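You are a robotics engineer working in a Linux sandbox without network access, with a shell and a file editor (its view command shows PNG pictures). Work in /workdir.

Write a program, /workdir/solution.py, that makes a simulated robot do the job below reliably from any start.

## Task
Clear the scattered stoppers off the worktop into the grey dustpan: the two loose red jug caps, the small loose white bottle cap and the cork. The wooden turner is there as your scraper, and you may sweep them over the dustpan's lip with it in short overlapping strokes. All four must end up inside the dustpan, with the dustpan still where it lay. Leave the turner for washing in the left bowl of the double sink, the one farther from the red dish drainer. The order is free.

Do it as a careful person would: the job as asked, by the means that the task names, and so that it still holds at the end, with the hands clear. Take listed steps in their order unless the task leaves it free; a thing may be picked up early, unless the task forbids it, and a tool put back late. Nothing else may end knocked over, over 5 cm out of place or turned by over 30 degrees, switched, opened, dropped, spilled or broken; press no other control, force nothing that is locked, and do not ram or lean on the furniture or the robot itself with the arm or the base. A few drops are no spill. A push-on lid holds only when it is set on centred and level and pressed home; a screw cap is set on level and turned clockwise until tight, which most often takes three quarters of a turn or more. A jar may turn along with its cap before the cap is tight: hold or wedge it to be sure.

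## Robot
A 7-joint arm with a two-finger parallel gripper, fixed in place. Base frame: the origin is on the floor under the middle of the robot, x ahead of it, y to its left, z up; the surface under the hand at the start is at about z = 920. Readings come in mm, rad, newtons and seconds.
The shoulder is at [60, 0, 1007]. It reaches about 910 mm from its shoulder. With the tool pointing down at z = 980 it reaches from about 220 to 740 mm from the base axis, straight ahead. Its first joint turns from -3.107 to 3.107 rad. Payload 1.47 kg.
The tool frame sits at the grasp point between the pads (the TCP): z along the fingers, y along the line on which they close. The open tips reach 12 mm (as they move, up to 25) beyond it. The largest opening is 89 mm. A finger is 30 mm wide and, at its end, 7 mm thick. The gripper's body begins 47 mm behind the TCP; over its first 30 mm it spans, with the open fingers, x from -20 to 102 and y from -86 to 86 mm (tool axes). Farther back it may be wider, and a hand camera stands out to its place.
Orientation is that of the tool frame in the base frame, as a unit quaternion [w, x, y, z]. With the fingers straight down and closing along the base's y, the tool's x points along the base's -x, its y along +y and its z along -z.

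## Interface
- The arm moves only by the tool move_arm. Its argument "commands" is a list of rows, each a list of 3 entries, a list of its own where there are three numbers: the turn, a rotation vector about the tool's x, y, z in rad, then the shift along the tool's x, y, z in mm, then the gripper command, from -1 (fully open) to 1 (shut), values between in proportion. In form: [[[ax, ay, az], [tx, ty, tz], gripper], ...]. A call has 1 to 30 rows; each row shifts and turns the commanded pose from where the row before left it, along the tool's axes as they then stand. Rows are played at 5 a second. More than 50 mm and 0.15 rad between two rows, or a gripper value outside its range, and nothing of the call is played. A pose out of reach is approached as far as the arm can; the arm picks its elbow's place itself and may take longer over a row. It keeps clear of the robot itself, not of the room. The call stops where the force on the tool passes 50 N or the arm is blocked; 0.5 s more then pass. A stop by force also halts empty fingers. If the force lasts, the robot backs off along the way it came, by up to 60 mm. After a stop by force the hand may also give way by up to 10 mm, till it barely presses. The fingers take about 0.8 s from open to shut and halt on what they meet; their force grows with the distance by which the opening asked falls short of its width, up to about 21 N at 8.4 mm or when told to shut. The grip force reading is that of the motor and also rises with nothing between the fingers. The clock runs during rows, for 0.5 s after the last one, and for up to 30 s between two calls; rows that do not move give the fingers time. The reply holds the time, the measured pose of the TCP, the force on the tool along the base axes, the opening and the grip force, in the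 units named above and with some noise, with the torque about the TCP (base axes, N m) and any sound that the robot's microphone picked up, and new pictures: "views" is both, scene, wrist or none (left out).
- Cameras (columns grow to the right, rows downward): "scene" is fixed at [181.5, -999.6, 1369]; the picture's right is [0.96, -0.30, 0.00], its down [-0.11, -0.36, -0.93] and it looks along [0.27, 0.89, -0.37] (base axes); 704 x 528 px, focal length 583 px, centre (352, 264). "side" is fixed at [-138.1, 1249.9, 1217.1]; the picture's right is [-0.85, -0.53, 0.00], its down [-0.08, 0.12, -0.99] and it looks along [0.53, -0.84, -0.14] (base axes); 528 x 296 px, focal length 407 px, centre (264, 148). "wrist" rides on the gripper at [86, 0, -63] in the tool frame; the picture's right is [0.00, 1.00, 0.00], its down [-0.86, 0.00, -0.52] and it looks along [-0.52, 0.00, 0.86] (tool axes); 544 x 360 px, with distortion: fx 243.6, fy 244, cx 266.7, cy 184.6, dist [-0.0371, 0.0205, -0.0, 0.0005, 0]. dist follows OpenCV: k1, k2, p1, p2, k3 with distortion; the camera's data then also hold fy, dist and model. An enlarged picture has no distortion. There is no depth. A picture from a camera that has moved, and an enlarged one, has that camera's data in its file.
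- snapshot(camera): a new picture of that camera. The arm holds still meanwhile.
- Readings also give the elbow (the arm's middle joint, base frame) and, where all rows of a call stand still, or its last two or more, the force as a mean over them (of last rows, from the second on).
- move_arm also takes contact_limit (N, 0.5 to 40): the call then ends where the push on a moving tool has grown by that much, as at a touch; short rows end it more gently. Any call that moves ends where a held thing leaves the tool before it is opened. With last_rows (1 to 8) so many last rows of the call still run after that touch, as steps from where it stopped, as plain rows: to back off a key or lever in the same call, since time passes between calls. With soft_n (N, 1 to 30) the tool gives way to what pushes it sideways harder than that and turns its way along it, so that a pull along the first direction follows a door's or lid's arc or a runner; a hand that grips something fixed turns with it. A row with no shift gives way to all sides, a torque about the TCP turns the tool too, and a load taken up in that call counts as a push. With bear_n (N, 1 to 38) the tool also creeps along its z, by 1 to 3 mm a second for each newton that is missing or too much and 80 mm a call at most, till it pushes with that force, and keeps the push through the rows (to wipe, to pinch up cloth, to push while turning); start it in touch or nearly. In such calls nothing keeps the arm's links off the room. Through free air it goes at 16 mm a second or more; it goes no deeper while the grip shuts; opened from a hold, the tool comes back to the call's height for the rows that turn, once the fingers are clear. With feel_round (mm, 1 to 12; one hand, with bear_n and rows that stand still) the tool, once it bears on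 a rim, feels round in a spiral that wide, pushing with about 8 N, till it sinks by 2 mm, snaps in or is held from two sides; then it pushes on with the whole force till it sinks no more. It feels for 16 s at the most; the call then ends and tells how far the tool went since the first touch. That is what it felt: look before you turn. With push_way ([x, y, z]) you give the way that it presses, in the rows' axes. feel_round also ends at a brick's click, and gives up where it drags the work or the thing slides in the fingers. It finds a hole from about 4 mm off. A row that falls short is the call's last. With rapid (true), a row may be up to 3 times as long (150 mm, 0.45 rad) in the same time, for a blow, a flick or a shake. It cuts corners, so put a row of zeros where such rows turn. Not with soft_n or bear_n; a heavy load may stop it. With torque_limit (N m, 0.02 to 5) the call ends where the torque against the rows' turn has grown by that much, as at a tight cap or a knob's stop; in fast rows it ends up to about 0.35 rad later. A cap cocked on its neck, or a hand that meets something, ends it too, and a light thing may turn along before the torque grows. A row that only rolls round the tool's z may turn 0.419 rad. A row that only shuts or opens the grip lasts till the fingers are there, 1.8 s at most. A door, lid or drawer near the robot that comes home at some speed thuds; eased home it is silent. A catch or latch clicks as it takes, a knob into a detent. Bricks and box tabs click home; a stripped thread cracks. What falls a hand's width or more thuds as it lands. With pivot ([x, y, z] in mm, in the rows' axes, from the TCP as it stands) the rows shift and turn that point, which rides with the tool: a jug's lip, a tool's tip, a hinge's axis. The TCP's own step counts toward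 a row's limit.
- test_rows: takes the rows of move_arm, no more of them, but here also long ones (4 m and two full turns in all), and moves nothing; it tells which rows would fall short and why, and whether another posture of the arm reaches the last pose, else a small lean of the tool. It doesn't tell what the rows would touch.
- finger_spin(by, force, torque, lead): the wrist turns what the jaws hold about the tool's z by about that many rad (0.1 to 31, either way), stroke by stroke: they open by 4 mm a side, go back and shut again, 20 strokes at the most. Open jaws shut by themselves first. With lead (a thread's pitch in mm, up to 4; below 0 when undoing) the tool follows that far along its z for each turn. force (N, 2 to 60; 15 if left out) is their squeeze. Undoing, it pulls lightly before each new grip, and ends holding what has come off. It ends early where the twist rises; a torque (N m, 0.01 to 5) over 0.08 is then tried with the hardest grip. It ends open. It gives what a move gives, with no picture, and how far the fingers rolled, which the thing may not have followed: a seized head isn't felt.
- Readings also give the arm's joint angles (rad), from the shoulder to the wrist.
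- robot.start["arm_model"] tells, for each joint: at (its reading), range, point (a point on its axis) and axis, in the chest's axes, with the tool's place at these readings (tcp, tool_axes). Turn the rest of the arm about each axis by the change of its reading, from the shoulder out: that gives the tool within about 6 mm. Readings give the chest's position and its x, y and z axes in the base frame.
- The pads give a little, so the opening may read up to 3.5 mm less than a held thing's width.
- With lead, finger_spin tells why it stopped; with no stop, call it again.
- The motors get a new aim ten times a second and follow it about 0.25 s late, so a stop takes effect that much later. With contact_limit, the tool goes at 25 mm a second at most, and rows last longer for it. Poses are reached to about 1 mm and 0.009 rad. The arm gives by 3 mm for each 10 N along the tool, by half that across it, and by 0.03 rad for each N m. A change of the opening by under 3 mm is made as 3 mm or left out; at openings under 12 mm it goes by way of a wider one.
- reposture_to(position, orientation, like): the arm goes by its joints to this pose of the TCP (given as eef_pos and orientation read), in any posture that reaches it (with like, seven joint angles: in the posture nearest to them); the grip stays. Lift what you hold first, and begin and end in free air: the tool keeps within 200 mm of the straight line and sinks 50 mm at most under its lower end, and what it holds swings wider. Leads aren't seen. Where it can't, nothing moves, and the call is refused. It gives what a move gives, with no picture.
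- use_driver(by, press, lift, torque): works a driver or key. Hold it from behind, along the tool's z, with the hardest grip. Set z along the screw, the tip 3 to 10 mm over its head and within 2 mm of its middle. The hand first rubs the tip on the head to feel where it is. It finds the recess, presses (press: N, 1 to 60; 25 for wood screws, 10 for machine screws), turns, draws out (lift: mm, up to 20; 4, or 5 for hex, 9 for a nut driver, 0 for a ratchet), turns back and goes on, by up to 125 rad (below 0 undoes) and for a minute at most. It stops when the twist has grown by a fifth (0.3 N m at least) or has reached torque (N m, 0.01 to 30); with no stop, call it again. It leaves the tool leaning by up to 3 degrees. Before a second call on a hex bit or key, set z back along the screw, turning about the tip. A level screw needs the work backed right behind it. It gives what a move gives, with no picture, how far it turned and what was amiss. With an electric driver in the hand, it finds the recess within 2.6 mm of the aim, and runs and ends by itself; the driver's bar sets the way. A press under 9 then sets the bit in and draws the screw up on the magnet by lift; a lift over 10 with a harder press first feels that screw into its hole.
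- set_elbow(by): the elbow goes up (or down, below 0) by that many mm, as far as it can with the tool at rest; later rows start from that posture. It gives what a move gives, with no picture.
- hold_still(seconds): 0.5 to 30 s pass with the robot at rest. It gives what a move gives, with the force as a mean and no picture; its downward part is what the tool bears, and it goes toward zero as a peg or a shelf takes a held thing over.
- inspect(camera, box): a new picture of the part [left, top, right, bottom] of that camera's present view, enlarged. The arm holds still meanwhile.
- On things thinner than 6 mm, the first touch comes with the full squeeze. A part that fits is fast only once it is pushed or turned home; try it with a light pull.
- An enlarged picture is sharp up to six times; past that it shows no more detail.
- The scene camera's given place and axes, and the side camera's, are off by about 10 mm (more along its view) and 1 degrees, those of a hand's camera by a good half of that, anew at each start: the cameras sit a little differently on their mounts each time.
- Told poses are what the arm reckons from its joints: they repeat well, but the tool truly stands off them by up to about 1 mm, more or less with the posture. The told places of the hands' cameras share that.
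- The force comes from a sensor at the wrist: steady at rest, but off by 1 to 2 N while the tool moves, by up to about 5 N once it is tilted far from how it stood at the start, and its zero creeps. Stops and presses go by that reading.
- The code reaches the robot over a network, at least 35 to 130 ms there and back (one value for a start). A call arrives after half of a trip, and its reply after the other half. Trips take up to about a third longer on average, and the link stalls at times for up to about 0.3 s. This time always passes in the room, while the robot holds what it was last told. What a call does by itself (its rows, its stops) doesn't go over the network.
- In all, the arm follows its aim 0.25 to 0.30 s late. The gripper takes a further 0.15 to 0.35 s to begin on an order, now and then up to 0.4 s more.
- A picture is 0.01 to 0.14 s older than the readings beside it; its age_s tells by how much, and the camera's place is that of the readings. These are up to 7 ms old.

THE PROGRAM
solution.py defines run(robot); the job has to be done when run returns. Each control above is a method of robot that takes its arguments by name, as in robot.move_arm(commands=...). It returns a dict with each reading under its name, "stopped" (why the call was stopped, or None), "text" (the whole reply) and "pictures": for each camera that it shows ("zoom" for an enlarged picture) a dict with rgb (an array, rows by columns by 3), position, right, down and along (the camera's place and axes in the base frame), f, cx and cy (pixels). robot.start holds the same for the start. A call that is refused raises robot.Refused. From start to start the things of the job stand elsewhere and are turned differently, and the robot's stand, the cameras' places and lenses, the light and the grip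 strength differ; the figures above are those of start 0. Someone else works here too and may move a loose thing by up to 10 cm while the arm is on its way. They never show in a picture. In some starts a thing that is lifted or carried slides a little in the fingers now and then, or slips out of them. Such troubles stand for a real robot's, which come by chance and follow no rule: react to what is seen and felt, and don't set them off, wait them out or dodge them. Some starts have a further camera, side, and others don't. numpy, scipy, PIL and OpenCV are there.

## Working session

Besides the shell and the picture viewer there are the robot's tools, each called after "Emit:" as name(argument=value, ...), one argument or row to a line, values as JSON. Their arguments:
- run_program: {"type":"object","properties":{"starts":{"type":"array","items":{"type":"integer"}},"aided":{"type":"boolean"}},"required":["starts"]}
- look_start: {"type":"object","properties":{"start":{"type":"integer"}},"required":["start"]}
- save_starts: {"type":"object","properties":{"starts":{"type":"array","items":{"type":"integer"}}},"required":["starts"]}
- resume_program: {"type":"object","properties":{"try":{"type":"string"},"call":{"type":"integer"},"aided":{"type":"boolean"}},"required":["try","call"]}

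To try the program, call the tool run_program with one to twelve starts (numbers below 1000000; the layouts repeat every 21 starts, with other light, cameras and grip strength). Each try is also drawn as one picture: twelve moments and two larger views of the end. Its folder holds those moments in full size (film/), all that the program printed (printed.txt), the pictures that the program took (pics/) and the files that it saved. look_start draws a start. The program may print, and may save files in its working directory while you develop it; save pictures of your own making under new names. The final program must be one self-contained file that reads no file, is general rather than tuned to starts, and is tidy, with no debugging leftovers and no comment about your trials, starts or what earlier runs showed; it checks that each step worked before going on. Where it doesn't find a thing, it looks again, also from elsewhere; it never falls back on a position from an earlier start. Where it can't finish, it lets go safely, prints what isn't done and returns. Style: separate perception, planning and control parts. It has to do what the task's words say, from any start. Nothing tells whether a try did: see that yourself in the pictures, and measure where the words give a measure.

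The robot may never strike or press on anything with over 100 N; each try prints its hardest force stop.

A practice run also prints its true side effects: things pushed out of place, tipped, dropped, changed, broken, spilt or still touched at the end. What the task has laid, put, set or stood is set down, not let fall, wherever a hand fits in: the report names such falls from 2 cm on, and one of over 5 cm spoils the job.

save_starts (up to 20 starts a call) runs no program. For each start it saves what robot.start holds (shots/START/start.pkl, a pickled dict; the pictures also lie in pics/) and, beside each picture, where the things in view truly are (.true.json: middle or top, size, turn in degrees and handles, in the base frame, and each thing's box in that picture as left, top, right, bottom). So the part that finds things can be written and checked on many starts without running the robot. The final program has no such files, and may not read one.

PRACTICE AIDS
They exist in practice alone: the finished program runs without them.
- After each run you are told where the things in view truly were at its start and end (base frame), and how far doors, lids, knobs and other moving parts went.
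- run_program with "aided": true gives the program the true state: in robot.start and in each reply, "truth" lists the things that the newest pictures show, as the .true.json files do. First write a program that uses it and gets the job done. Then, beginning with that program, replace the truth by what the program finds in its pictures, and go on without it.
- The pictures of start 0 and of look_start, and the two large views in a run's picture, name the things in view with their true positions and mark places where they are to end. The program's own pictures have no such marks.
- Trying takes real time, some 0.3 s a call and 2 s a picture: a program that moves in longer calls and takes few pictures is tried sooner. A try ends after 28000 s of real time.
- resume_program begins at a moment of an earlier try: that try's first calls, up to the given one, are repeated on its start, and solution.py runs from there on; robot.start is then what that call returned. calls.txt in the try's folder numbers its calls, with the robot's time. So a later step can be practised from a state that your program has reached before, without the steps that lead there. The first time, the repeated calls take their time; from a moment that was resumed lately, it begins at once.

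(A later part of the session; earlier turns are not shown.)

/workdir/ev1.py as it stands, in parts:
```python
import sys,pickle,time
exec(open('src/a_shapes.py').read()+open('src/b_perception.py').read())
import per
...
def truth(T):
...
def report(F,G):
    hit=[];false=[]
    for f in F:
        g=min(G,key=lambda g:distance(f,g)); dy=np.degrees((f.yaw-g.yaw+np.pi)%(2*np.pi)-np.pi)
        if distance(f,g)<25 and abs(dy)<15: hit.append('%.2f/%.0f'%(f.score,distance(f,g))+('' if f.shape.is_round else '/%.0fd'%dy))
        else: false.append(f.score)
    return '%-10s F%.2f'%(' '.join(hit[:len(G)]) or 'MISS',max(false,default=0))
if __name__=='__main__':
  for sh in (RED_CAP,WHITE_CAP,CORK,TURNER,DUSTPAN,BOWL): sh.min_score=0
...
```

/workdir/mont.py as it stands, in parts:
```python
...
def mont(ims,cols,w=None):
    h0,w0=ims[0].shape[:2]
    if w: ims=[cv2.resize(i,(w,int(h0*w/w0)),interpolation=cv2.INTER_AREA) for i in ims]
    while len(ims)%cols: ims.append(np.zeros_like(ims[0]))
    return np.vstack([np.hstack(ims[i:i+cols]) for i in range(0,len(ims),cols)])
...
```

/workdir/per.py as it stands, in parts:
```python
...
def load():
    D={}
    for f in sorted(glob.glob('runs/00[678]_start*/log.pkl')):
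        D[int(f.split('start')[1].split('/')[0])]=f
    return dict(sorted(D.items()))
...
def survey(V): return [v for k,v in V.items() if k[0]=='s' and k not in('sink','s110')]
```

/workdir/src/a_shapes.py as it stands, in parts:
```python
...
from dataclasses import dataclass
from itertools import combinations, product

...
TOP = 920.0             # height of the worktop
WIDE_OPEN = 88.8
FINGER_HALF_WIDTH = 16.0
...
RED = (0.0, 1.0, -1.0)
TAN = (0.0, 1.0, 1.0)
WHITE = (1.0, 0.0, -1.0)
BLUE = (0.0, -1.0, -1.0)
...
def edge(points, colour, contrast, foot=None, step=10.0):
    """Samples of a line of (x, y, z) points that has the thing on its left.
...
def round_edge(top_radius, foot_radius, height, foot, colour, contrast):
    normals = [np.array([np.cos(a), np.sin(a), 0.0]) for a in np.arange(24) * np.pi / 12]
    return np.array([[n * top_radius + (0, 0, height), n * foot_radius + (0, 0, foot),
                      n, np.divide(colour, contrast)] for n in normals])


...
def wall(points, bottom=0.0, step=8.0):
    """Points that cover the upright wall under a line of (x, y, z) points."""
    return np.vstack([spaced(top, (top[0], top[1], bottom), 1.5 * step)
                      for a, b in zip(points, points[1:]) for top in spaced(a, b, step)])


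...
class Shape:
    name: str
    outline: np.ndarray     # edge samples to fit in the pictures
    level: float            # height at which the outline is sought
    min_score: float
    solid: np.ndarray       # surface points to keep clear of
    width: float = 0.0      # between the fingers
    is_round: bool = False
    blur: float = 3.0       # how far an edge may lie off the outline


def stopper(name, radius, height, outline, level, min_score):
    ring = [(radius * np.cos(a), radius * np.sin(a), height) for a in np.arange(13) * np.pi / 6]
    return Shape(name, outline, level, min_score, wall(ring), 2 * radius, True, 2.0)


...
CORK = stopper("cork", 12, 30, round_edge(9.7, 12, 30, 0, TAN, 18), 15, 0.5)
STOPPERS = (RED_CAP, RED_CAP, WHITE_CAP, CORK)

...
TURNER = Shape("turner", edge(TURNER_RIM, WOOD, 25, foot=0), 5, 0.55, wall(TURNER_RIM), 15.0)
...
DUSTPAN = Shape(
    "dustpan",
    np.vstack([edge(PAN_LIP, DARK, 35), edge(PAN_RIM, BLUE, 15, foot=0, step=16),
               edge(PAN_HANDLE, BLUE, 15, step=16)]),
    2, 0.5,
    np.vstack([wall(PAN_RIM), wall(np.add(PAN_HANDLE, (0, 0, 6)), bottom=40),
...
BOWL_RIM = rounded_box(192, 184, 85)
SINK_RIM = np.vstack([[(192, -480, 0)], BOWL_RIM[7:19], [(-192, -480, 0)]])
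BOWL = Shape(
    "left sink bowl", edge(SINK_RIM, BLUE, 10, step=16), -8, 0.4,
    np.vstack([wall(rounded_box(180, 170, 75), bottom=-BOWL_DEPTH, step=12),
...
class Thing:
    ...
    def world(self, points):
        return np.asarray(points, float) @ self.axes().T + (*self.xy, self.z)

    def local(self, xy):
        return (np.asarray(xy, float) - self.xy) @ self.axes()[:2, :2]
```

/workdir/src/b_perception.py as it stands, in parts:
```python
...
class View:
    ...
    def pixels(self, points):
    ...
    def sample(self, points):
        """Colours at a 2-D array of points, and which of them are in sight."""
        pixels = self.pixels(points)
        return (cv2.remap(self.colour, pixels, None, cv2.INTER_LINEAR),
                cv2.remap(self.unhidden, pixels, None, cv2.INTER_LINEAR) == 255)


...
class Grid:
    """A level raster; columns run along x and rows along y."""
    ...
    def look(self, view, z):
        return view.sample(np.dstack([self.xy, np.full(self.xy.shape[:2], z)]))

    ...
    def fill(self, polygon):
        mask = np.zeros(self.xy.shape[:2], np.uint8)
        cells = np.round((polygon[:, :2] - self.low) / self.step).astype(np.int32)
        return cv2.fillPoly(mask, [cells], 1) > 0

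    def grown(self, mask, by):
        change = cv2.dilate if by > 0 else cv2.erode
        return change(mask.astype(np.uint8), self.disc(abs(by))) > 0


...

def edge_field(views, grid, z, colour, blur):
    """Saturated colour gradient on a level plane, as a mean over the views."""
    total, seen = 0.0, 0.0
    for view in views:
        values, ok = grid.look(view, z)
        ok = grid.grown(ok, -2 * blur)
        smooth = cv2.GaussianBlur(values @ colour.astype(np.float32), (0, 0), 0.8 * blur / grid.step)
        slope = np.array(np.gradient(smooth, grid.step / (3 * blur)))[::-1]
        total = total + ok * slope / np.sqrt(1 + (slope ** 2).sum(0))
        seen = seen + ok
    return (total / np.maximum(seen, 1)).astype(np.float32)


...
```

```bash
cd /workdir; python3 - <<'E'
s=open('src/a_shapes.py').read()
s=s.replace('''SINK_RIM = np.vstack([[(192, -480, 0)], BOWL_RIM[7:19], [(-192, -480, 0)]])
BOWL = Shape(
    "left sink bowl", edge(SINK_RIM, BLUE, 10, step=16), -8, 0.4,''','''SINK_RIM = np.vstack([[(192, -480, 0)], BOWL_RIM[7:19], [(-192, -480, 0)]]) - (0, 0, 30)
BOWL = Shape(
    "left sink bowl", edge(SINK_RIM, BLUE, 10, foot=0, step=16), -15, 0.45,''')
open('src/a_shapes.py','w').write(s)
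s=open('src/b_perception.py').read()
a=s.index('def edge_field'); 
s=s[:a]+'''def edge_votes(shape, views, grid, z):
    """For each cell, how well a flat outline there fits the colour edges, and at which yaw."""
    colour = shape.outline[0, 3]
    outline = shape.outline[(shape.outline[:, 3] == colour).all(1)]
    total, seen = 0.0, 0.0
    for view in views:
        values, ok = grid.look(view, z)
        ok = grid.grown(ok, -2 * shape.blur)
        smooth = cv2.GaussianBlur(values @ colour.astype(np.float32), (0, 0), shape.blur / grid.step)
        slope = np.array(np.gradient(smooth, grid.step / (3 * shape.blur)))[::-1]
        total, seen = total + ok * slope / np.sqrt(1 + (slope ** 2).sum(0)), seen + ok
    field = (total / np.maximum(seen, 1)).astype(np.float32)
    half = int(np.linalg.norm(outline[:, 0, :2], axis=1).max() / grid.step) + 2
    best, best_yaw = np.full(field.shape[1:], -np.inf), np.zeros(field.shape[1:])
    for yaw in np.radians(np.arange(-180, 180, 4)):
        axes = Thing(shape, np.zeros(2), yaw).axes()
        columns, rows = np.round(outline[:, 0] @ axes.T / grid.step + half).astype(int).T[:2]
        votes = 0.0
        for part, inward in zip(field, -(outline[:, 2] @ axes.T).T):
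            kernel = np.zeros((2 * half + 1, 2 * half + 1), np.float32)
            np.add.at(kernel, (rows, columns), inward)
            votes = votes + cv2.filter2D(part, -1, kernel, borderType=cv2.BORDER_CONSTANT)
        best_yaw[votes > best] = yaw
        best = np.maximum(best, votes)
    return best, best_yaw


def spot_votes(shape, views, grid, z):
    """For each cell, how much a spot of the stopper's size and colour stands out there."""
    radius = shape.width / 2 / grid.step
    ring = np.round((1.3 * radius + 4 / grid.step) * shape.outline[::3, 2, :2]).astype(int)
    total, seen = 0.0, 0.0
    for view in views:
        values, ok = grid.look(view, z)
        ok = grid.grown(ok, -shape.width / 2)
        spot = cv2.GaussianBlur(values @ shape.outline[0, 3].astype(np.float32), (0, 0), 0.35 * radius)
        around = np.sort([np.roll(spot, shift, (0, 1)) for shift in ring], axis=0)[-2]
        total, seen = total + ok * np.tanh(np.maximum(spot - around, 0) / 2), seen + ok
    return total / np.maximum(seen, 1.0), np.zeros(grid.xy.shape[:2])


def has_own_colour(thing, views):
    """Whether the middle of the thing has the tint of its kind in a view that shows it."""
    middle = thing.world(thing.shape.outline[:, 0] * (0.5, 0.5, 1.0))[None]
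    for values, ok in (view.sample(middle) for view in views):
        if ok.mean() > 0.5 and thing.shape.tint(*np.median(values[ok], axis=0)):
            return True
    return False


def find(shape, views, grid, allowed, z=TOP, tries=6):
    """Things of that shape which the views show on the grid, the best first."""
    votes, yaws = (spot_votes if shape.is_round else edge_votes)(shape, views, grid, z + shape.level)
    peaks = (votes == ndimage.maximum_filter(votes, int(24 / grid.step))) & (votes > 0.2 * votes.max())
    guesses = (Thing(shape, xy, yaw, vote, z) for xy, yaw, vote in sorted(
        zip(grid.xy[peaks], yaws[peaks], votes[peaks]), key=lambda peak: -peak[2]))
    likely = (guess for guess in guesses if allowed(guess) and has_own_colour(guess, views))
    things = []
    for thing in sorted((refine(guess, views) for guess in islice(likely, tries)), key=lambda t: -t.score):
        if thing.score >= shape.min_score and all(distance(thing, other) > 25 for other in things):
            things.append(thing)
    return things


def distance(a, b):
    return float(np.linalg.norm(a.xy - b.xy))


def find_bowl(views):
    """The left bowl, as seen from the front of the worktop."""
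    def faces_robot(bowl):
        return bowl.local((0, 0))[0] < -250

    return next(iter(find(BOWL, views, Grid(*WORKSPACE, 6.0), faces_robot)), None)


def find_front(views, bowl):
    """The bowl's x of the worktop's front edge, where it gets dark toward the robot."""
    x, y = np.meshgrid(np.arange(bowl.local((0, 0))[0] + 100, -200, 2.0), np.arange(-300, 900, 10.0))
    points = bowl.world(np.dstack([x, y, np.zeros_like(x)]))
    rise = 0.0
    for view in views:
        values, ok = view.sample(points)
        step = np.tanh((values[:, 4:, 0] - values[:, :-4, 0]) / 50)
        rise = rise + (step * (ok[:, 4:] & ok[:, :-4])).sum(0)
    return x[0, 2 + np.argmax(rise)]


class Worktop:
    """Where the worktop is bare; whatever else stands on it is taken to be tall."""

    def __init__(self, views, bowl):
        self.bowl, self.front = bowl, find_front(views, bowl)
        self.grid = grid = Grid(*WORKSPACE, 2.5)
        grains, seen, marble, glaring = [], 0, False, True
        for view in views:
            values, ok = grid.look(view, TOP)
            light, red, yellow = cv2.split(cv2.GaussianBlur(values, (0, 0), 1.0))
            ok = grid.grown(ok, -6)
            grain = np.clip(light - cv2.GaussianBlur(light, (0, 0), 2.4), -2, 2) * ok
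            grains.append((grain, cv2.GaussianBlur(grain ** 2, (0, 0), 4) + 0.02, ok))
            seen = seen + ok
            marble = marble | ok & (light > 410) & (yellow > -5) & (np.abs(yellow - 1.6 * red - 5) < 14)
            glaring = glaring & (~ok | (light > 525))
        agree = False
        for (a, power_a, ok_a), (b, power_b, ok_b) in combinations(grains, 2):
            likeness = cv2.GaussianBlur(a * b, (0, 0), 4) / np.sqrt(power_a * power_b)
            agree = agree | (ok_a & ok_b & (likeness > 0.6))
        self.depth = bowl.local(grid.xy)[..., 0] - self.front
        self.sink = grid.fill(bowl.world(SINK_RIM + (0, 0, 0))) | grid.fill(bowl.world(BOWL_RIM - (0, 400, 0)))
        self.bare = marble & (agree | glaring | (seen < 2)) & (self.depth > 0) & ~self.sink

    def carries(self, thing):
        """Whether the thing lies amid bare worktop."""
        column, row = np.round((thing.xy - self.grid.low) / self.grid.step).astype(int)
        half = int(45 / self.grid.step)
        around = self.bare[max(row - half, 0):row + half, max(column - half, 0):column + half]
        return around.size > 0 and around.mean() > 0.25 and self.bowl.local(thing.xy)[0] > self.front

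    def blocked(self, things):
        """Cells of the worktop that are neither bare nor taken by one of the things."""
        grid = self.grid
        known = grid.grown(self.sink, 20) | (self.depth < 30)
        for thing in things:
            hull = cv2.convexHull(thing.world(thing.shape.solid)[:, :2].astype(np.float32))[:, 0]
            known |= grid.grown(grid.fill(hull), 10 + thing.shape.solid[:, 2].max())
        return grid.grown(grid.grown(~self.bare & ~known, -15), 15)


'''
open('src/b_perception.py','w').write(s)
s=open('src/a_shapes.py').read()
s=s.replace("from itertools import combinations, product","from itertools import combinations, islice, product\nfrom typing import Callable")
s=s.replace("WIDE_OPEN = 88.8","WORKSPACE = (-300.0, -950.0), (1100.0, 1050.0)\nWIDE_OPEN = 88.8")
s=s.replace('''    width: float = 0.0      # between the fingers
''','''    width: float = 0.0      # between the fingers
    tint: Callable = lambda light, red, yellow: True
''')
a=s.index('def stopper('); b=s.index('STOPPERS =')
s=s[:a]+'''def stopper(name, radius, height, outline, level, tint):
    ring = [(radius * np.cos(a), radius * np.sin(a), height) for a in np.arange(13) * np.pi / 6]
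    return Shape(name, outline, level, 0.55, wall(ring), 2 * radius, tint, True, 2.0)


RED_CAP = stopper("red cap", 22.3, 14, round_edge(22, 22, 14, 0, RED, 25), 9,
                  lambda light, red, yellow: red > 25 and yellow < 0.4 * red)
WHITE_CAP = stopper("white cap", 16, 16, round_edge(15.5, 15.5, 16, 16, WHITE, 18), 16,
                    lambda light, red, yellow: light > 480 and abs(red) < 8 and abs(yellow) < 10)
CORK = stopper("cork", 12, 30, round_edge(9.7, 12, 30, 0, TAN, 18), 15,
               lambda light, red, yellow: light > 420 and yellow > 20 and 0.35 < red / yellow < 1)
'''+s[b:]
open('src/a_shapes.py','w').write(s)
s=open('src/b_perception.py').read()
s=s.replace("thing.shape.outline[:, 0] * (0.5, 0.5, 1.0))","thing.shape.outline[:, 0] * (0.4, 0.4, 0.0) + (0, 0, thing.shape.level))")
open('src/b_perception.py','w').write(s)
s=open('ev1.py').read()
s=s[:s.index("if __name__")]+'''
def mosaic(S,grid,z=920):
    import warnings; warnings.simplefilter('ignore')
    A=[]
    for v in S:
        px=v.pixels(np.dstack([grid.xy,np.full(grid.xy.shape[:2],z)])); ok=cv2.remap(v.unhidden,px,None,1)==255
        A.append(np.where(ok[...,None],cv2.remap(v.rgb,px,None,1).astype(np.float32),np.nan))
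    return np.nan_to_num(np.nanmedian(A,0))[:,:,::-1]
def study(s,S,G):
    t=time.time(); out=[]
    bowl=find_bowl(S); W=Worktop(S,bowl); things=[]
    out.append('bowl '+report([bowl],G[BOWL])+' %.0f'%W.front)
    for sh in (RED_CAP,WHITE_CAP,CORK,TURNER,DUSTPAN):
        F=find(sh,S,Grid(*WORKSPACE,2.5 if sh.is_round else 4),W.carries if sh is not DUSTPAN else lambda t:True)
        out.append(sh.name[:4]+' '+report(F,G[sh])); things+=F[:len(G[sh])]
    B=W.blocked(things)
    print('%2d'%s,' | '.join(out),'%.0fs'%(time.time()-t))
    m=mosaic(S,W.grid); m[B]=m[B]*.6+[0,0,100]
    m=cv2.resize(m.astype(np.uint8)[::-1],None,fx=.55,fy=.55,interpolation=cv2.INTER_AREA)
    cv2.putText(m,str(s),(5,20),0,.7,(0,255,255),2)
    return m
if __name__=='__main__':
  from mont import mont
  for sh in (RED_CAP,WHITE_CAP,CORK,TURNER,DUSTPAN,BOWL): sh.min_score=0
  ims=[]
  for s in per.load():
    V,T=views(s); ims.append(study(s,per.survey(V),truth(T)))
  cv2.imwrite('v/a.png',mont(ims,5))
'''
open('ev1.py','w').write(s)
E
python3 ev1.py
```

```text
 0 bowl 0.69/7/-0d F0.00 -343 | red  0.91/2 0.89/2 F0.00 | whit 0.93/1     F0.73 | cork 0.86/2     F0.00 | turn 0.91/3/0d  F0.44 | dust 0.88/1/1d  F0.53 12s
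 1 bowl 0.77/8/-1d F0.00 -344 | red  0.97/1 0.94/0 F0.00 | whit 0.99/1     F0.61 | cork 0.93/1     F0.25 | turn 0.92/2/0d  F0.53 | dust 0.87/1/1d  F0.49 8s
 2 bowl 0.75/8/-0d F0.00 -342 | red  0.95/2 0.93/2 F0.00 | whit 0.96/1     F0.60 | cork 0.91/2     F0.28 | turn 0.89/2/0d  F0.61 | dust 0.84/4/-0d F0.50 8s
 3 bowl 0.85/5/-0d F0.00 -343 | red  0.93/1 0.89/2 F0.00 | whit 0.96/1     F0.69 | cork 0.86/1     F0.00 | turn 0.89/1/-0d F0.54 | dust 0.84/2/0d  F0.52 8s
 4 bowl 0.69/4/-1d F0.00 -345 | red  0.95/1 0.94/1 F0.00 | whit 0.97/2     F0.66 | cork 0.82/1     F0.00 | turn 0.91/2/-0d F0.58 | dust 0.87/2/0d  F0.50 8s
 5 bowl 0.81/7/-1d F0.00 -343 | red  0.97/1 0.94/1 F0.00 | whit 0.97/1     F0.56 | cork 0.89/1     F0.00 | turn 0.93/1/-0d F0.57 | dust 0.85/2/-1d F0.48 8s
 7 bowl 0.75/6/-1d F0.00 -340 | red  0.91/3 0.86/2 F0.00 | whit MISS       F0.77 | cork 0.83/2     F0.34 | turn 0.85/4/-1d F0.53 | dust 0.89/3/-0d F0.61 8s
10 bowl 0.68/4/0d  F0.00 -340 | red  0.95/1     F0.00 | whit 0.97/1     F0.69 | cork 0.75/0     F0.00 | turn 0.78/2/0d  F0.51 | dust 0.86/3/-1d F0.59 8s
11 bowl 0.76/6/-1d F0.00 -350 | red  0.95/1 0.85/0 F0.00 | whit 0.93/1     F0.66 | cork 0.77/2     F0.03 | turn 0.86/1/-1d F0.58 | dust 0.81/2/-0d F0.55 8s
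13 bowl 0.81/10/-1d F0.00 -347 | red  0.94/4 0.91/3 F0.00 | whit 0.95/2     F0.65 | cork 0.84/4     F0.07 | turn 0.92/3/0d  F0.71 | dust 0.91/3/0d  F0.50 9s
14 bowl 0.79/7/-1d F0.00 -340 | red  0.82/1 0.79/1 F0.00 | whit 0.85/1     F0.65 | cork 0.83/2     F0.33 | turn 0.95/1/-0d F0.52 | dust 0.83/2/1d  F0.52 10s
15 bowl 0.66/7/-0d F0.00 -345 | red  0.95/2 0.93/2 F0.00 | whit 0.89/1     F0.68 | cork 0.82/2     F0.53 | turn 0.89/1/0d  F0.56 | dust 0.84/3/0d  F0.56 9s
16 bowl 0.77/8/-1d F0.00 -343 | red  0.93/1 0.89/2 F0.00 | whit 0.94/2     F0.68 | cork 0.88/2     F0.00 | turn 0.82/1/0d  F0.64 | dust 0.89/2/-1d F0.60 10s
17 bowl 0.80/7/-0d F0.00 -344 | red  0.88/1 0.85/2 F0.00 | whit 0.94/1     F0.70 | cork 0.76/1     F0.35 | turn 0.90/2/0d  F0.75 | dust 0.72/2/-0d F0.36 11s
20 bowl 0.76/9/-0d F0.00 -351 | red  0.96/3 0.90/3 F0.00 | whit 0.92/2     F0.66 | cork 0.82/2     F0.05 | turn 0.94/2/0d  F0.67 | dust 0.88/5/0d  F0.52 11s
```

View /workdir/v/a.png

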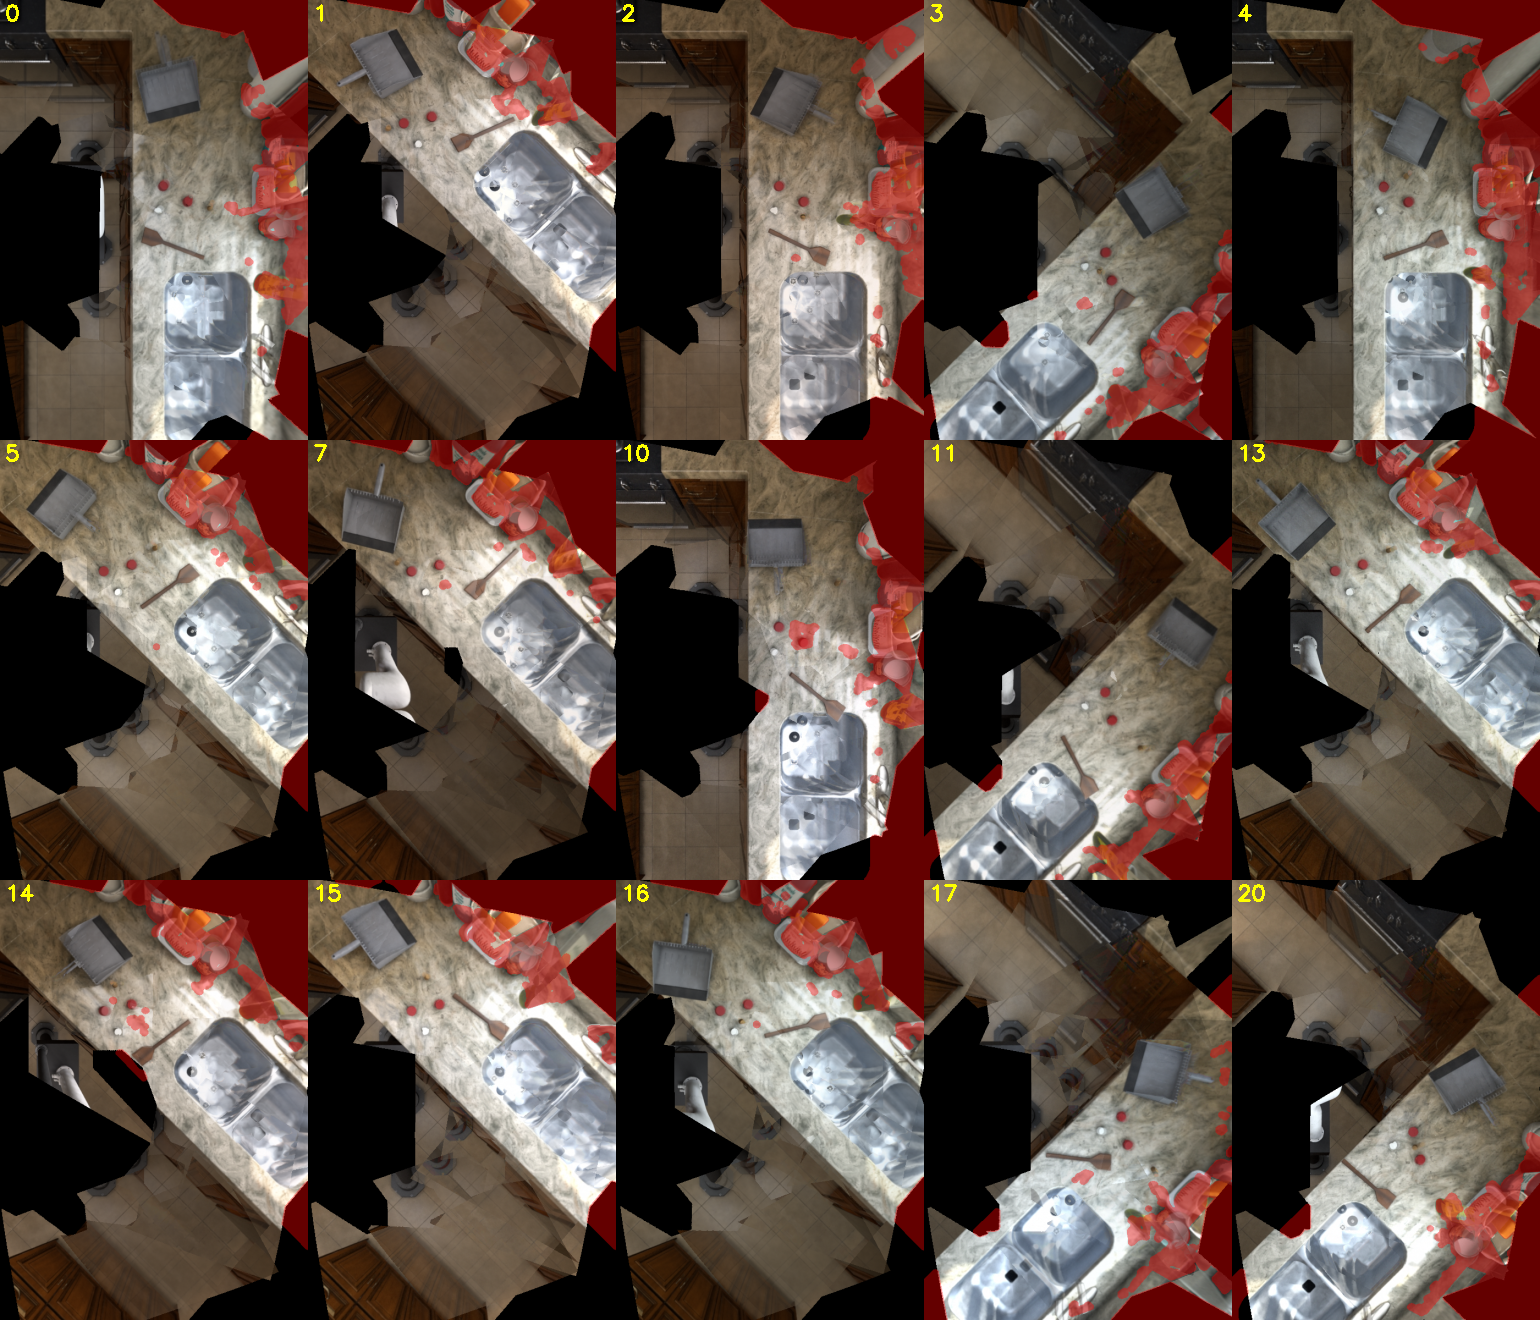

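```bash
cd /workdir && ls && cat src/a_shapes.py
```

```text
ev1.py
kin.py
mont.py
mounts.pkl
per.py
pics
runs
shots
showlog.py
solution.py
src
start0
summ.py
t1.py
tools.py
v
"""Clear the stoppers into the dustpan and leave the turner in the left sink bowl.

The dustpan may face any way, so each stopper is lifted and set down inside it.
Lengths are in mm and angles in rad.  A hand pose is (x, y, z, heading, lean):
the fingers close along a level line and lean forward, toward the heading.
"""
from dataclasses import dataclass
from itertools import combinations, islice, product
from typing import Callable

import cv2
import numpy as np
from scipy import ndimage, optimize
from scipy.spatial.transform import Rotation

# ----------------------------------------------------------------------------
# Shapes of the hand and of the things
# ----------------------------------------------------------------------------

TOP = 920.0             # height of the worktop
WORKSPACE = (-300.0, -950.0), (1100.0, 1050.0)
WIDE_OPEN = 88.8
FINGER_HALF_WIDTH = 16.0

# Colour channels: weights on (lightness, red over green, green over blue).
DARK = (-1.0, 0.0, 0.0)
RED = (0.0, 1.0, -1.0)
TAN = (0.0, 1.0, 1.0)
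WHITE = (1.0, 0.0, -1.0)
BLUE = (0.0, -1.0, -1.0)
WOOD = (-0.5, 2.0, -1.0)


def tip_length(opening):
    """How far the fingertips reach past the TCP; they swing on 55 mm links."""
    return np.sqrt(55.0 ** 2 - (opening / 2 - 9.0) ** 2) - 29.8


def hand_boxes(opening):
    """The hand as boxes [box, (low, high), xyz] in tool axes, fingers first."""
    gap, tip = opening / 2, tip_length(opening)
    links = min(86.0, gap + 50)
    return np.array([
        [(-16, gap, -45), (16, gap + 14, tip)],
        [(-16, -gap - 14, -45), (16, -gap, tip)],
        [(-16, -gap - 28, tip - 70), (16, gap + 28, tip - 44)],
        [(-16, -links, -95), (16, links, tip - 62)],
        [(-27, -52, -90), (27, 52, -47)],
        [(-38, -52, -150), (38, 52, -90)],
        [(-56, -18, -127), (-30, 18, -80)],
        [(30, -18, -125), (110, 18, -47)],
        [(-40, -40, -300), (40, 40, -150)],
    ], float)


def corners(box):
    return np.array(list(product(*box.T)))


def spaced(a, b, step):
    """Points from a to b, at most step apart, both ends included."""
    a, b = np.array(a, float), np.array(b, float)
    return np.linspace(a, b, int(np.ceil(np.linalg.norm(b - a) / step)) + 1)


def edge(points, colour, contrast, foot=None, step=10.0):
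    """Samples of a line of (x, y, z) points that has the thing on its left.

    A sample is: top point, foot point, outward normal, colour weights.  The
    foot is the height at which the outline shows when its wall faces the camera.
    """
    samples = []
        line = spaced(a, b, step)
        normal = np.array([b[1] - a[1], a[0] - b[0], 0.0])
        normal /= np.linalg.norm(normal)
        for top in (line[1:] + line[:-1]) / 2:
            low = top if foot is None else (top[0], top[1], foot)
            samples.append([top, low, normal, np.divide(colour, contrast)])
    return np.array(samples)


def round_edge(top_radius, foot_radius, height, foot, colour, contrast):
    normals = [np.array([np.cos(a), np.sin(a), 0.0]) for a in np.arange(24) * np.pi / 12]
    return np.array([[n * top_radius + (0, 0, height), n * foot_radius + (0, 0, foot),
                      n, np.divide(colour, contrast)] for n in normals])


def rounded_box(half_x, half_y, radius):
    """Closed counter-clockwise outline that starts in the middle of its -y side."""
    points = [(0.0, -half_y, 0.0)]
    for quarter, (sx, sy) in enumerate([(1, -1), (1, 1), (-1, 1), (-1, -1)]):
        for a in (quarter - 1 + np.linspace(0, 1, 6)) * np.pi / 2:
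            points.append((sx * (half_x - radius) + radius * np.cos(a),
                           sy * (half_y - radius) + radius * np.sin(a), 0.0))
    return np.array(points + points[:1])


def wall(points, bottom=0.0, step=8.0):
    """Points that cover the upright wall under a line of (x, y, z) points."""
    return np.vstack([spaced(top, (top[0], top[1], bottom), 1.5 * step)
                      for a, b in zip(points, points[1:]) for top in spaced(a, b, step)])


@dataclass(eq=False)
class Shape:
    name: str
    outline: np.ndarray     # edge samples to fit in the pictures
    level: float            # height at which the outline is sought
    min_score: float
    solid: np.ndarray       # surface points to keep clear of
    width: float = 0.0      # between the fingers
    tint: Callable = lambda light, red, yellow: True
    is_round: bool = False
    blur: float = 3.0       # how far an edge may lie off the outline


def stopper(name, radius, height, outline, level, tint):
    ring = [(radius * np.cos(a), radius * np.sin(a), height) for a in np.arange(13) * np.pi / 6]
    return Shape(name, outline, level, 0.55, wall(ring), 2 * radius, tint, True, 2.0)


RED_CAP = stopper("red cap", 22.3, 14, round_edge(22, 22, 14, 0, RED, 25), 9,
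                  lambda light, red, yellow: red > 25 and yellow < 0.4 * red)
WHITE_CAP = stopper("white cap", 16, 16, round_edge(15.5, 15.5, 16, 16, WHITE, 18), 16,
                    lambda light, red, yellow: light > 480 and abs(red) < 8 and abs(yellow) < 10)
CORK = stopper("cork", 12, 30, round_edge(9.7, 12, 30, 0, TAN, 18), 15,
               lambda light, red, yellow: light > 420 and yellow > 20 and 0.35 < red / yellow < 1)
STOPPERS = (RED_CAP, RED_CAP, WHITE_CAP, CORK)

# The turner's x runs from its handle to its blade.
TURNER_RIM = [(x, y, 6) for x, y in [(-148, -9.5), (51, -7), (90, -34), (146, -34), (146, 34),
                                     (90, 34), (51, 7), (-148, 9.5), (-148, -9.5)]]
TURNER = Shape("turner", edge(TURNER_RIM, WOOD, 25, foot=0), 5, 0.55, wall(TURNER_RIM), 15.0)

# The dustpan's x runs from its handle to its dark lip.
PAN_RIM = [(158, 122, 4), (5, 122, 52), (-47, 122, 49), (-47, -122, 49), (5, -122, 52),
           (158, -122, 4)]
PAN_HANDLE = [(-47, 11, 52), (-171, 10, 58), (-171, -10, 58), (-47, -11, 52)]
PAN_LIP = [(124, -120, 3), (170, -120, 1), (170, 120, 1), (124, 120, 3), (124, -120, 3)]
PAN_FLOOR = (-44.0, 124.0, 119.0)   # back, front, half width
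DUSTPAN = Shape(
    "dustpan",
    np.vstack([edge(PAN_LIP, DARK, 35), edge(PAN_RIM, BLUE, 15, foot=0, step=16),
               edge(PAN_HANDLE, BLUE, 15, step=16)]),
    2, 0.5,
    np.vstack([wall(PAN_RIM), wall(np.add(PAN_HANDLE, (0, 0, 6)), bottom=40),
               spaced((-35, -118, 49), (-35, 118, 49), 8)]))

# The left bowl's x runs from the worktop's front edge to the wall, and the
# other bowl lies on its -y side.
BOWL_DEPTH = 210.0
BOWL_RIM = rounded_box(192, 184, 85)
SINK_RIM = np.vstack([[(192, -480, 0)], BOWL_RIM[7:19], [(-192, -480, 0)]]) - (0, 0, 30)
BOWL = Shape(
    "left sink bowl", edge(SINK_RIM, BLUE, 10, foot=0, step=16), -15, 0.45,
    np.vstack([wall(rounded_box(180, 170, 75), bottom=-BOWL_DEPTH, step=12),
               wall(rounded_box(230, 220, 95), bottom=-1, step=20)]),
    blur=8.0)


@dataclass(eq=False)
class Thing:
    shape: Shape
    xy: np.ndarray
    yaw: float = 0.0
    score: float = 0.0
    z: float = TOP          # of its underside

    def axes(self):
        c, s = np.cos(self.yaw), np.sin(self.yaw)
        return np.array([[c, -s, 0.0], [s, c, 0.0], [0.0, 0.0, 1.0]])

    def world(self, points):
        return np.asarray(points, float) @ self.axes().T + (*self.xy, self.z)

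    def local(self, xy):
        return (np.asarray(xy, float) - self.xy) @ self.axes()[:2, :2]
```

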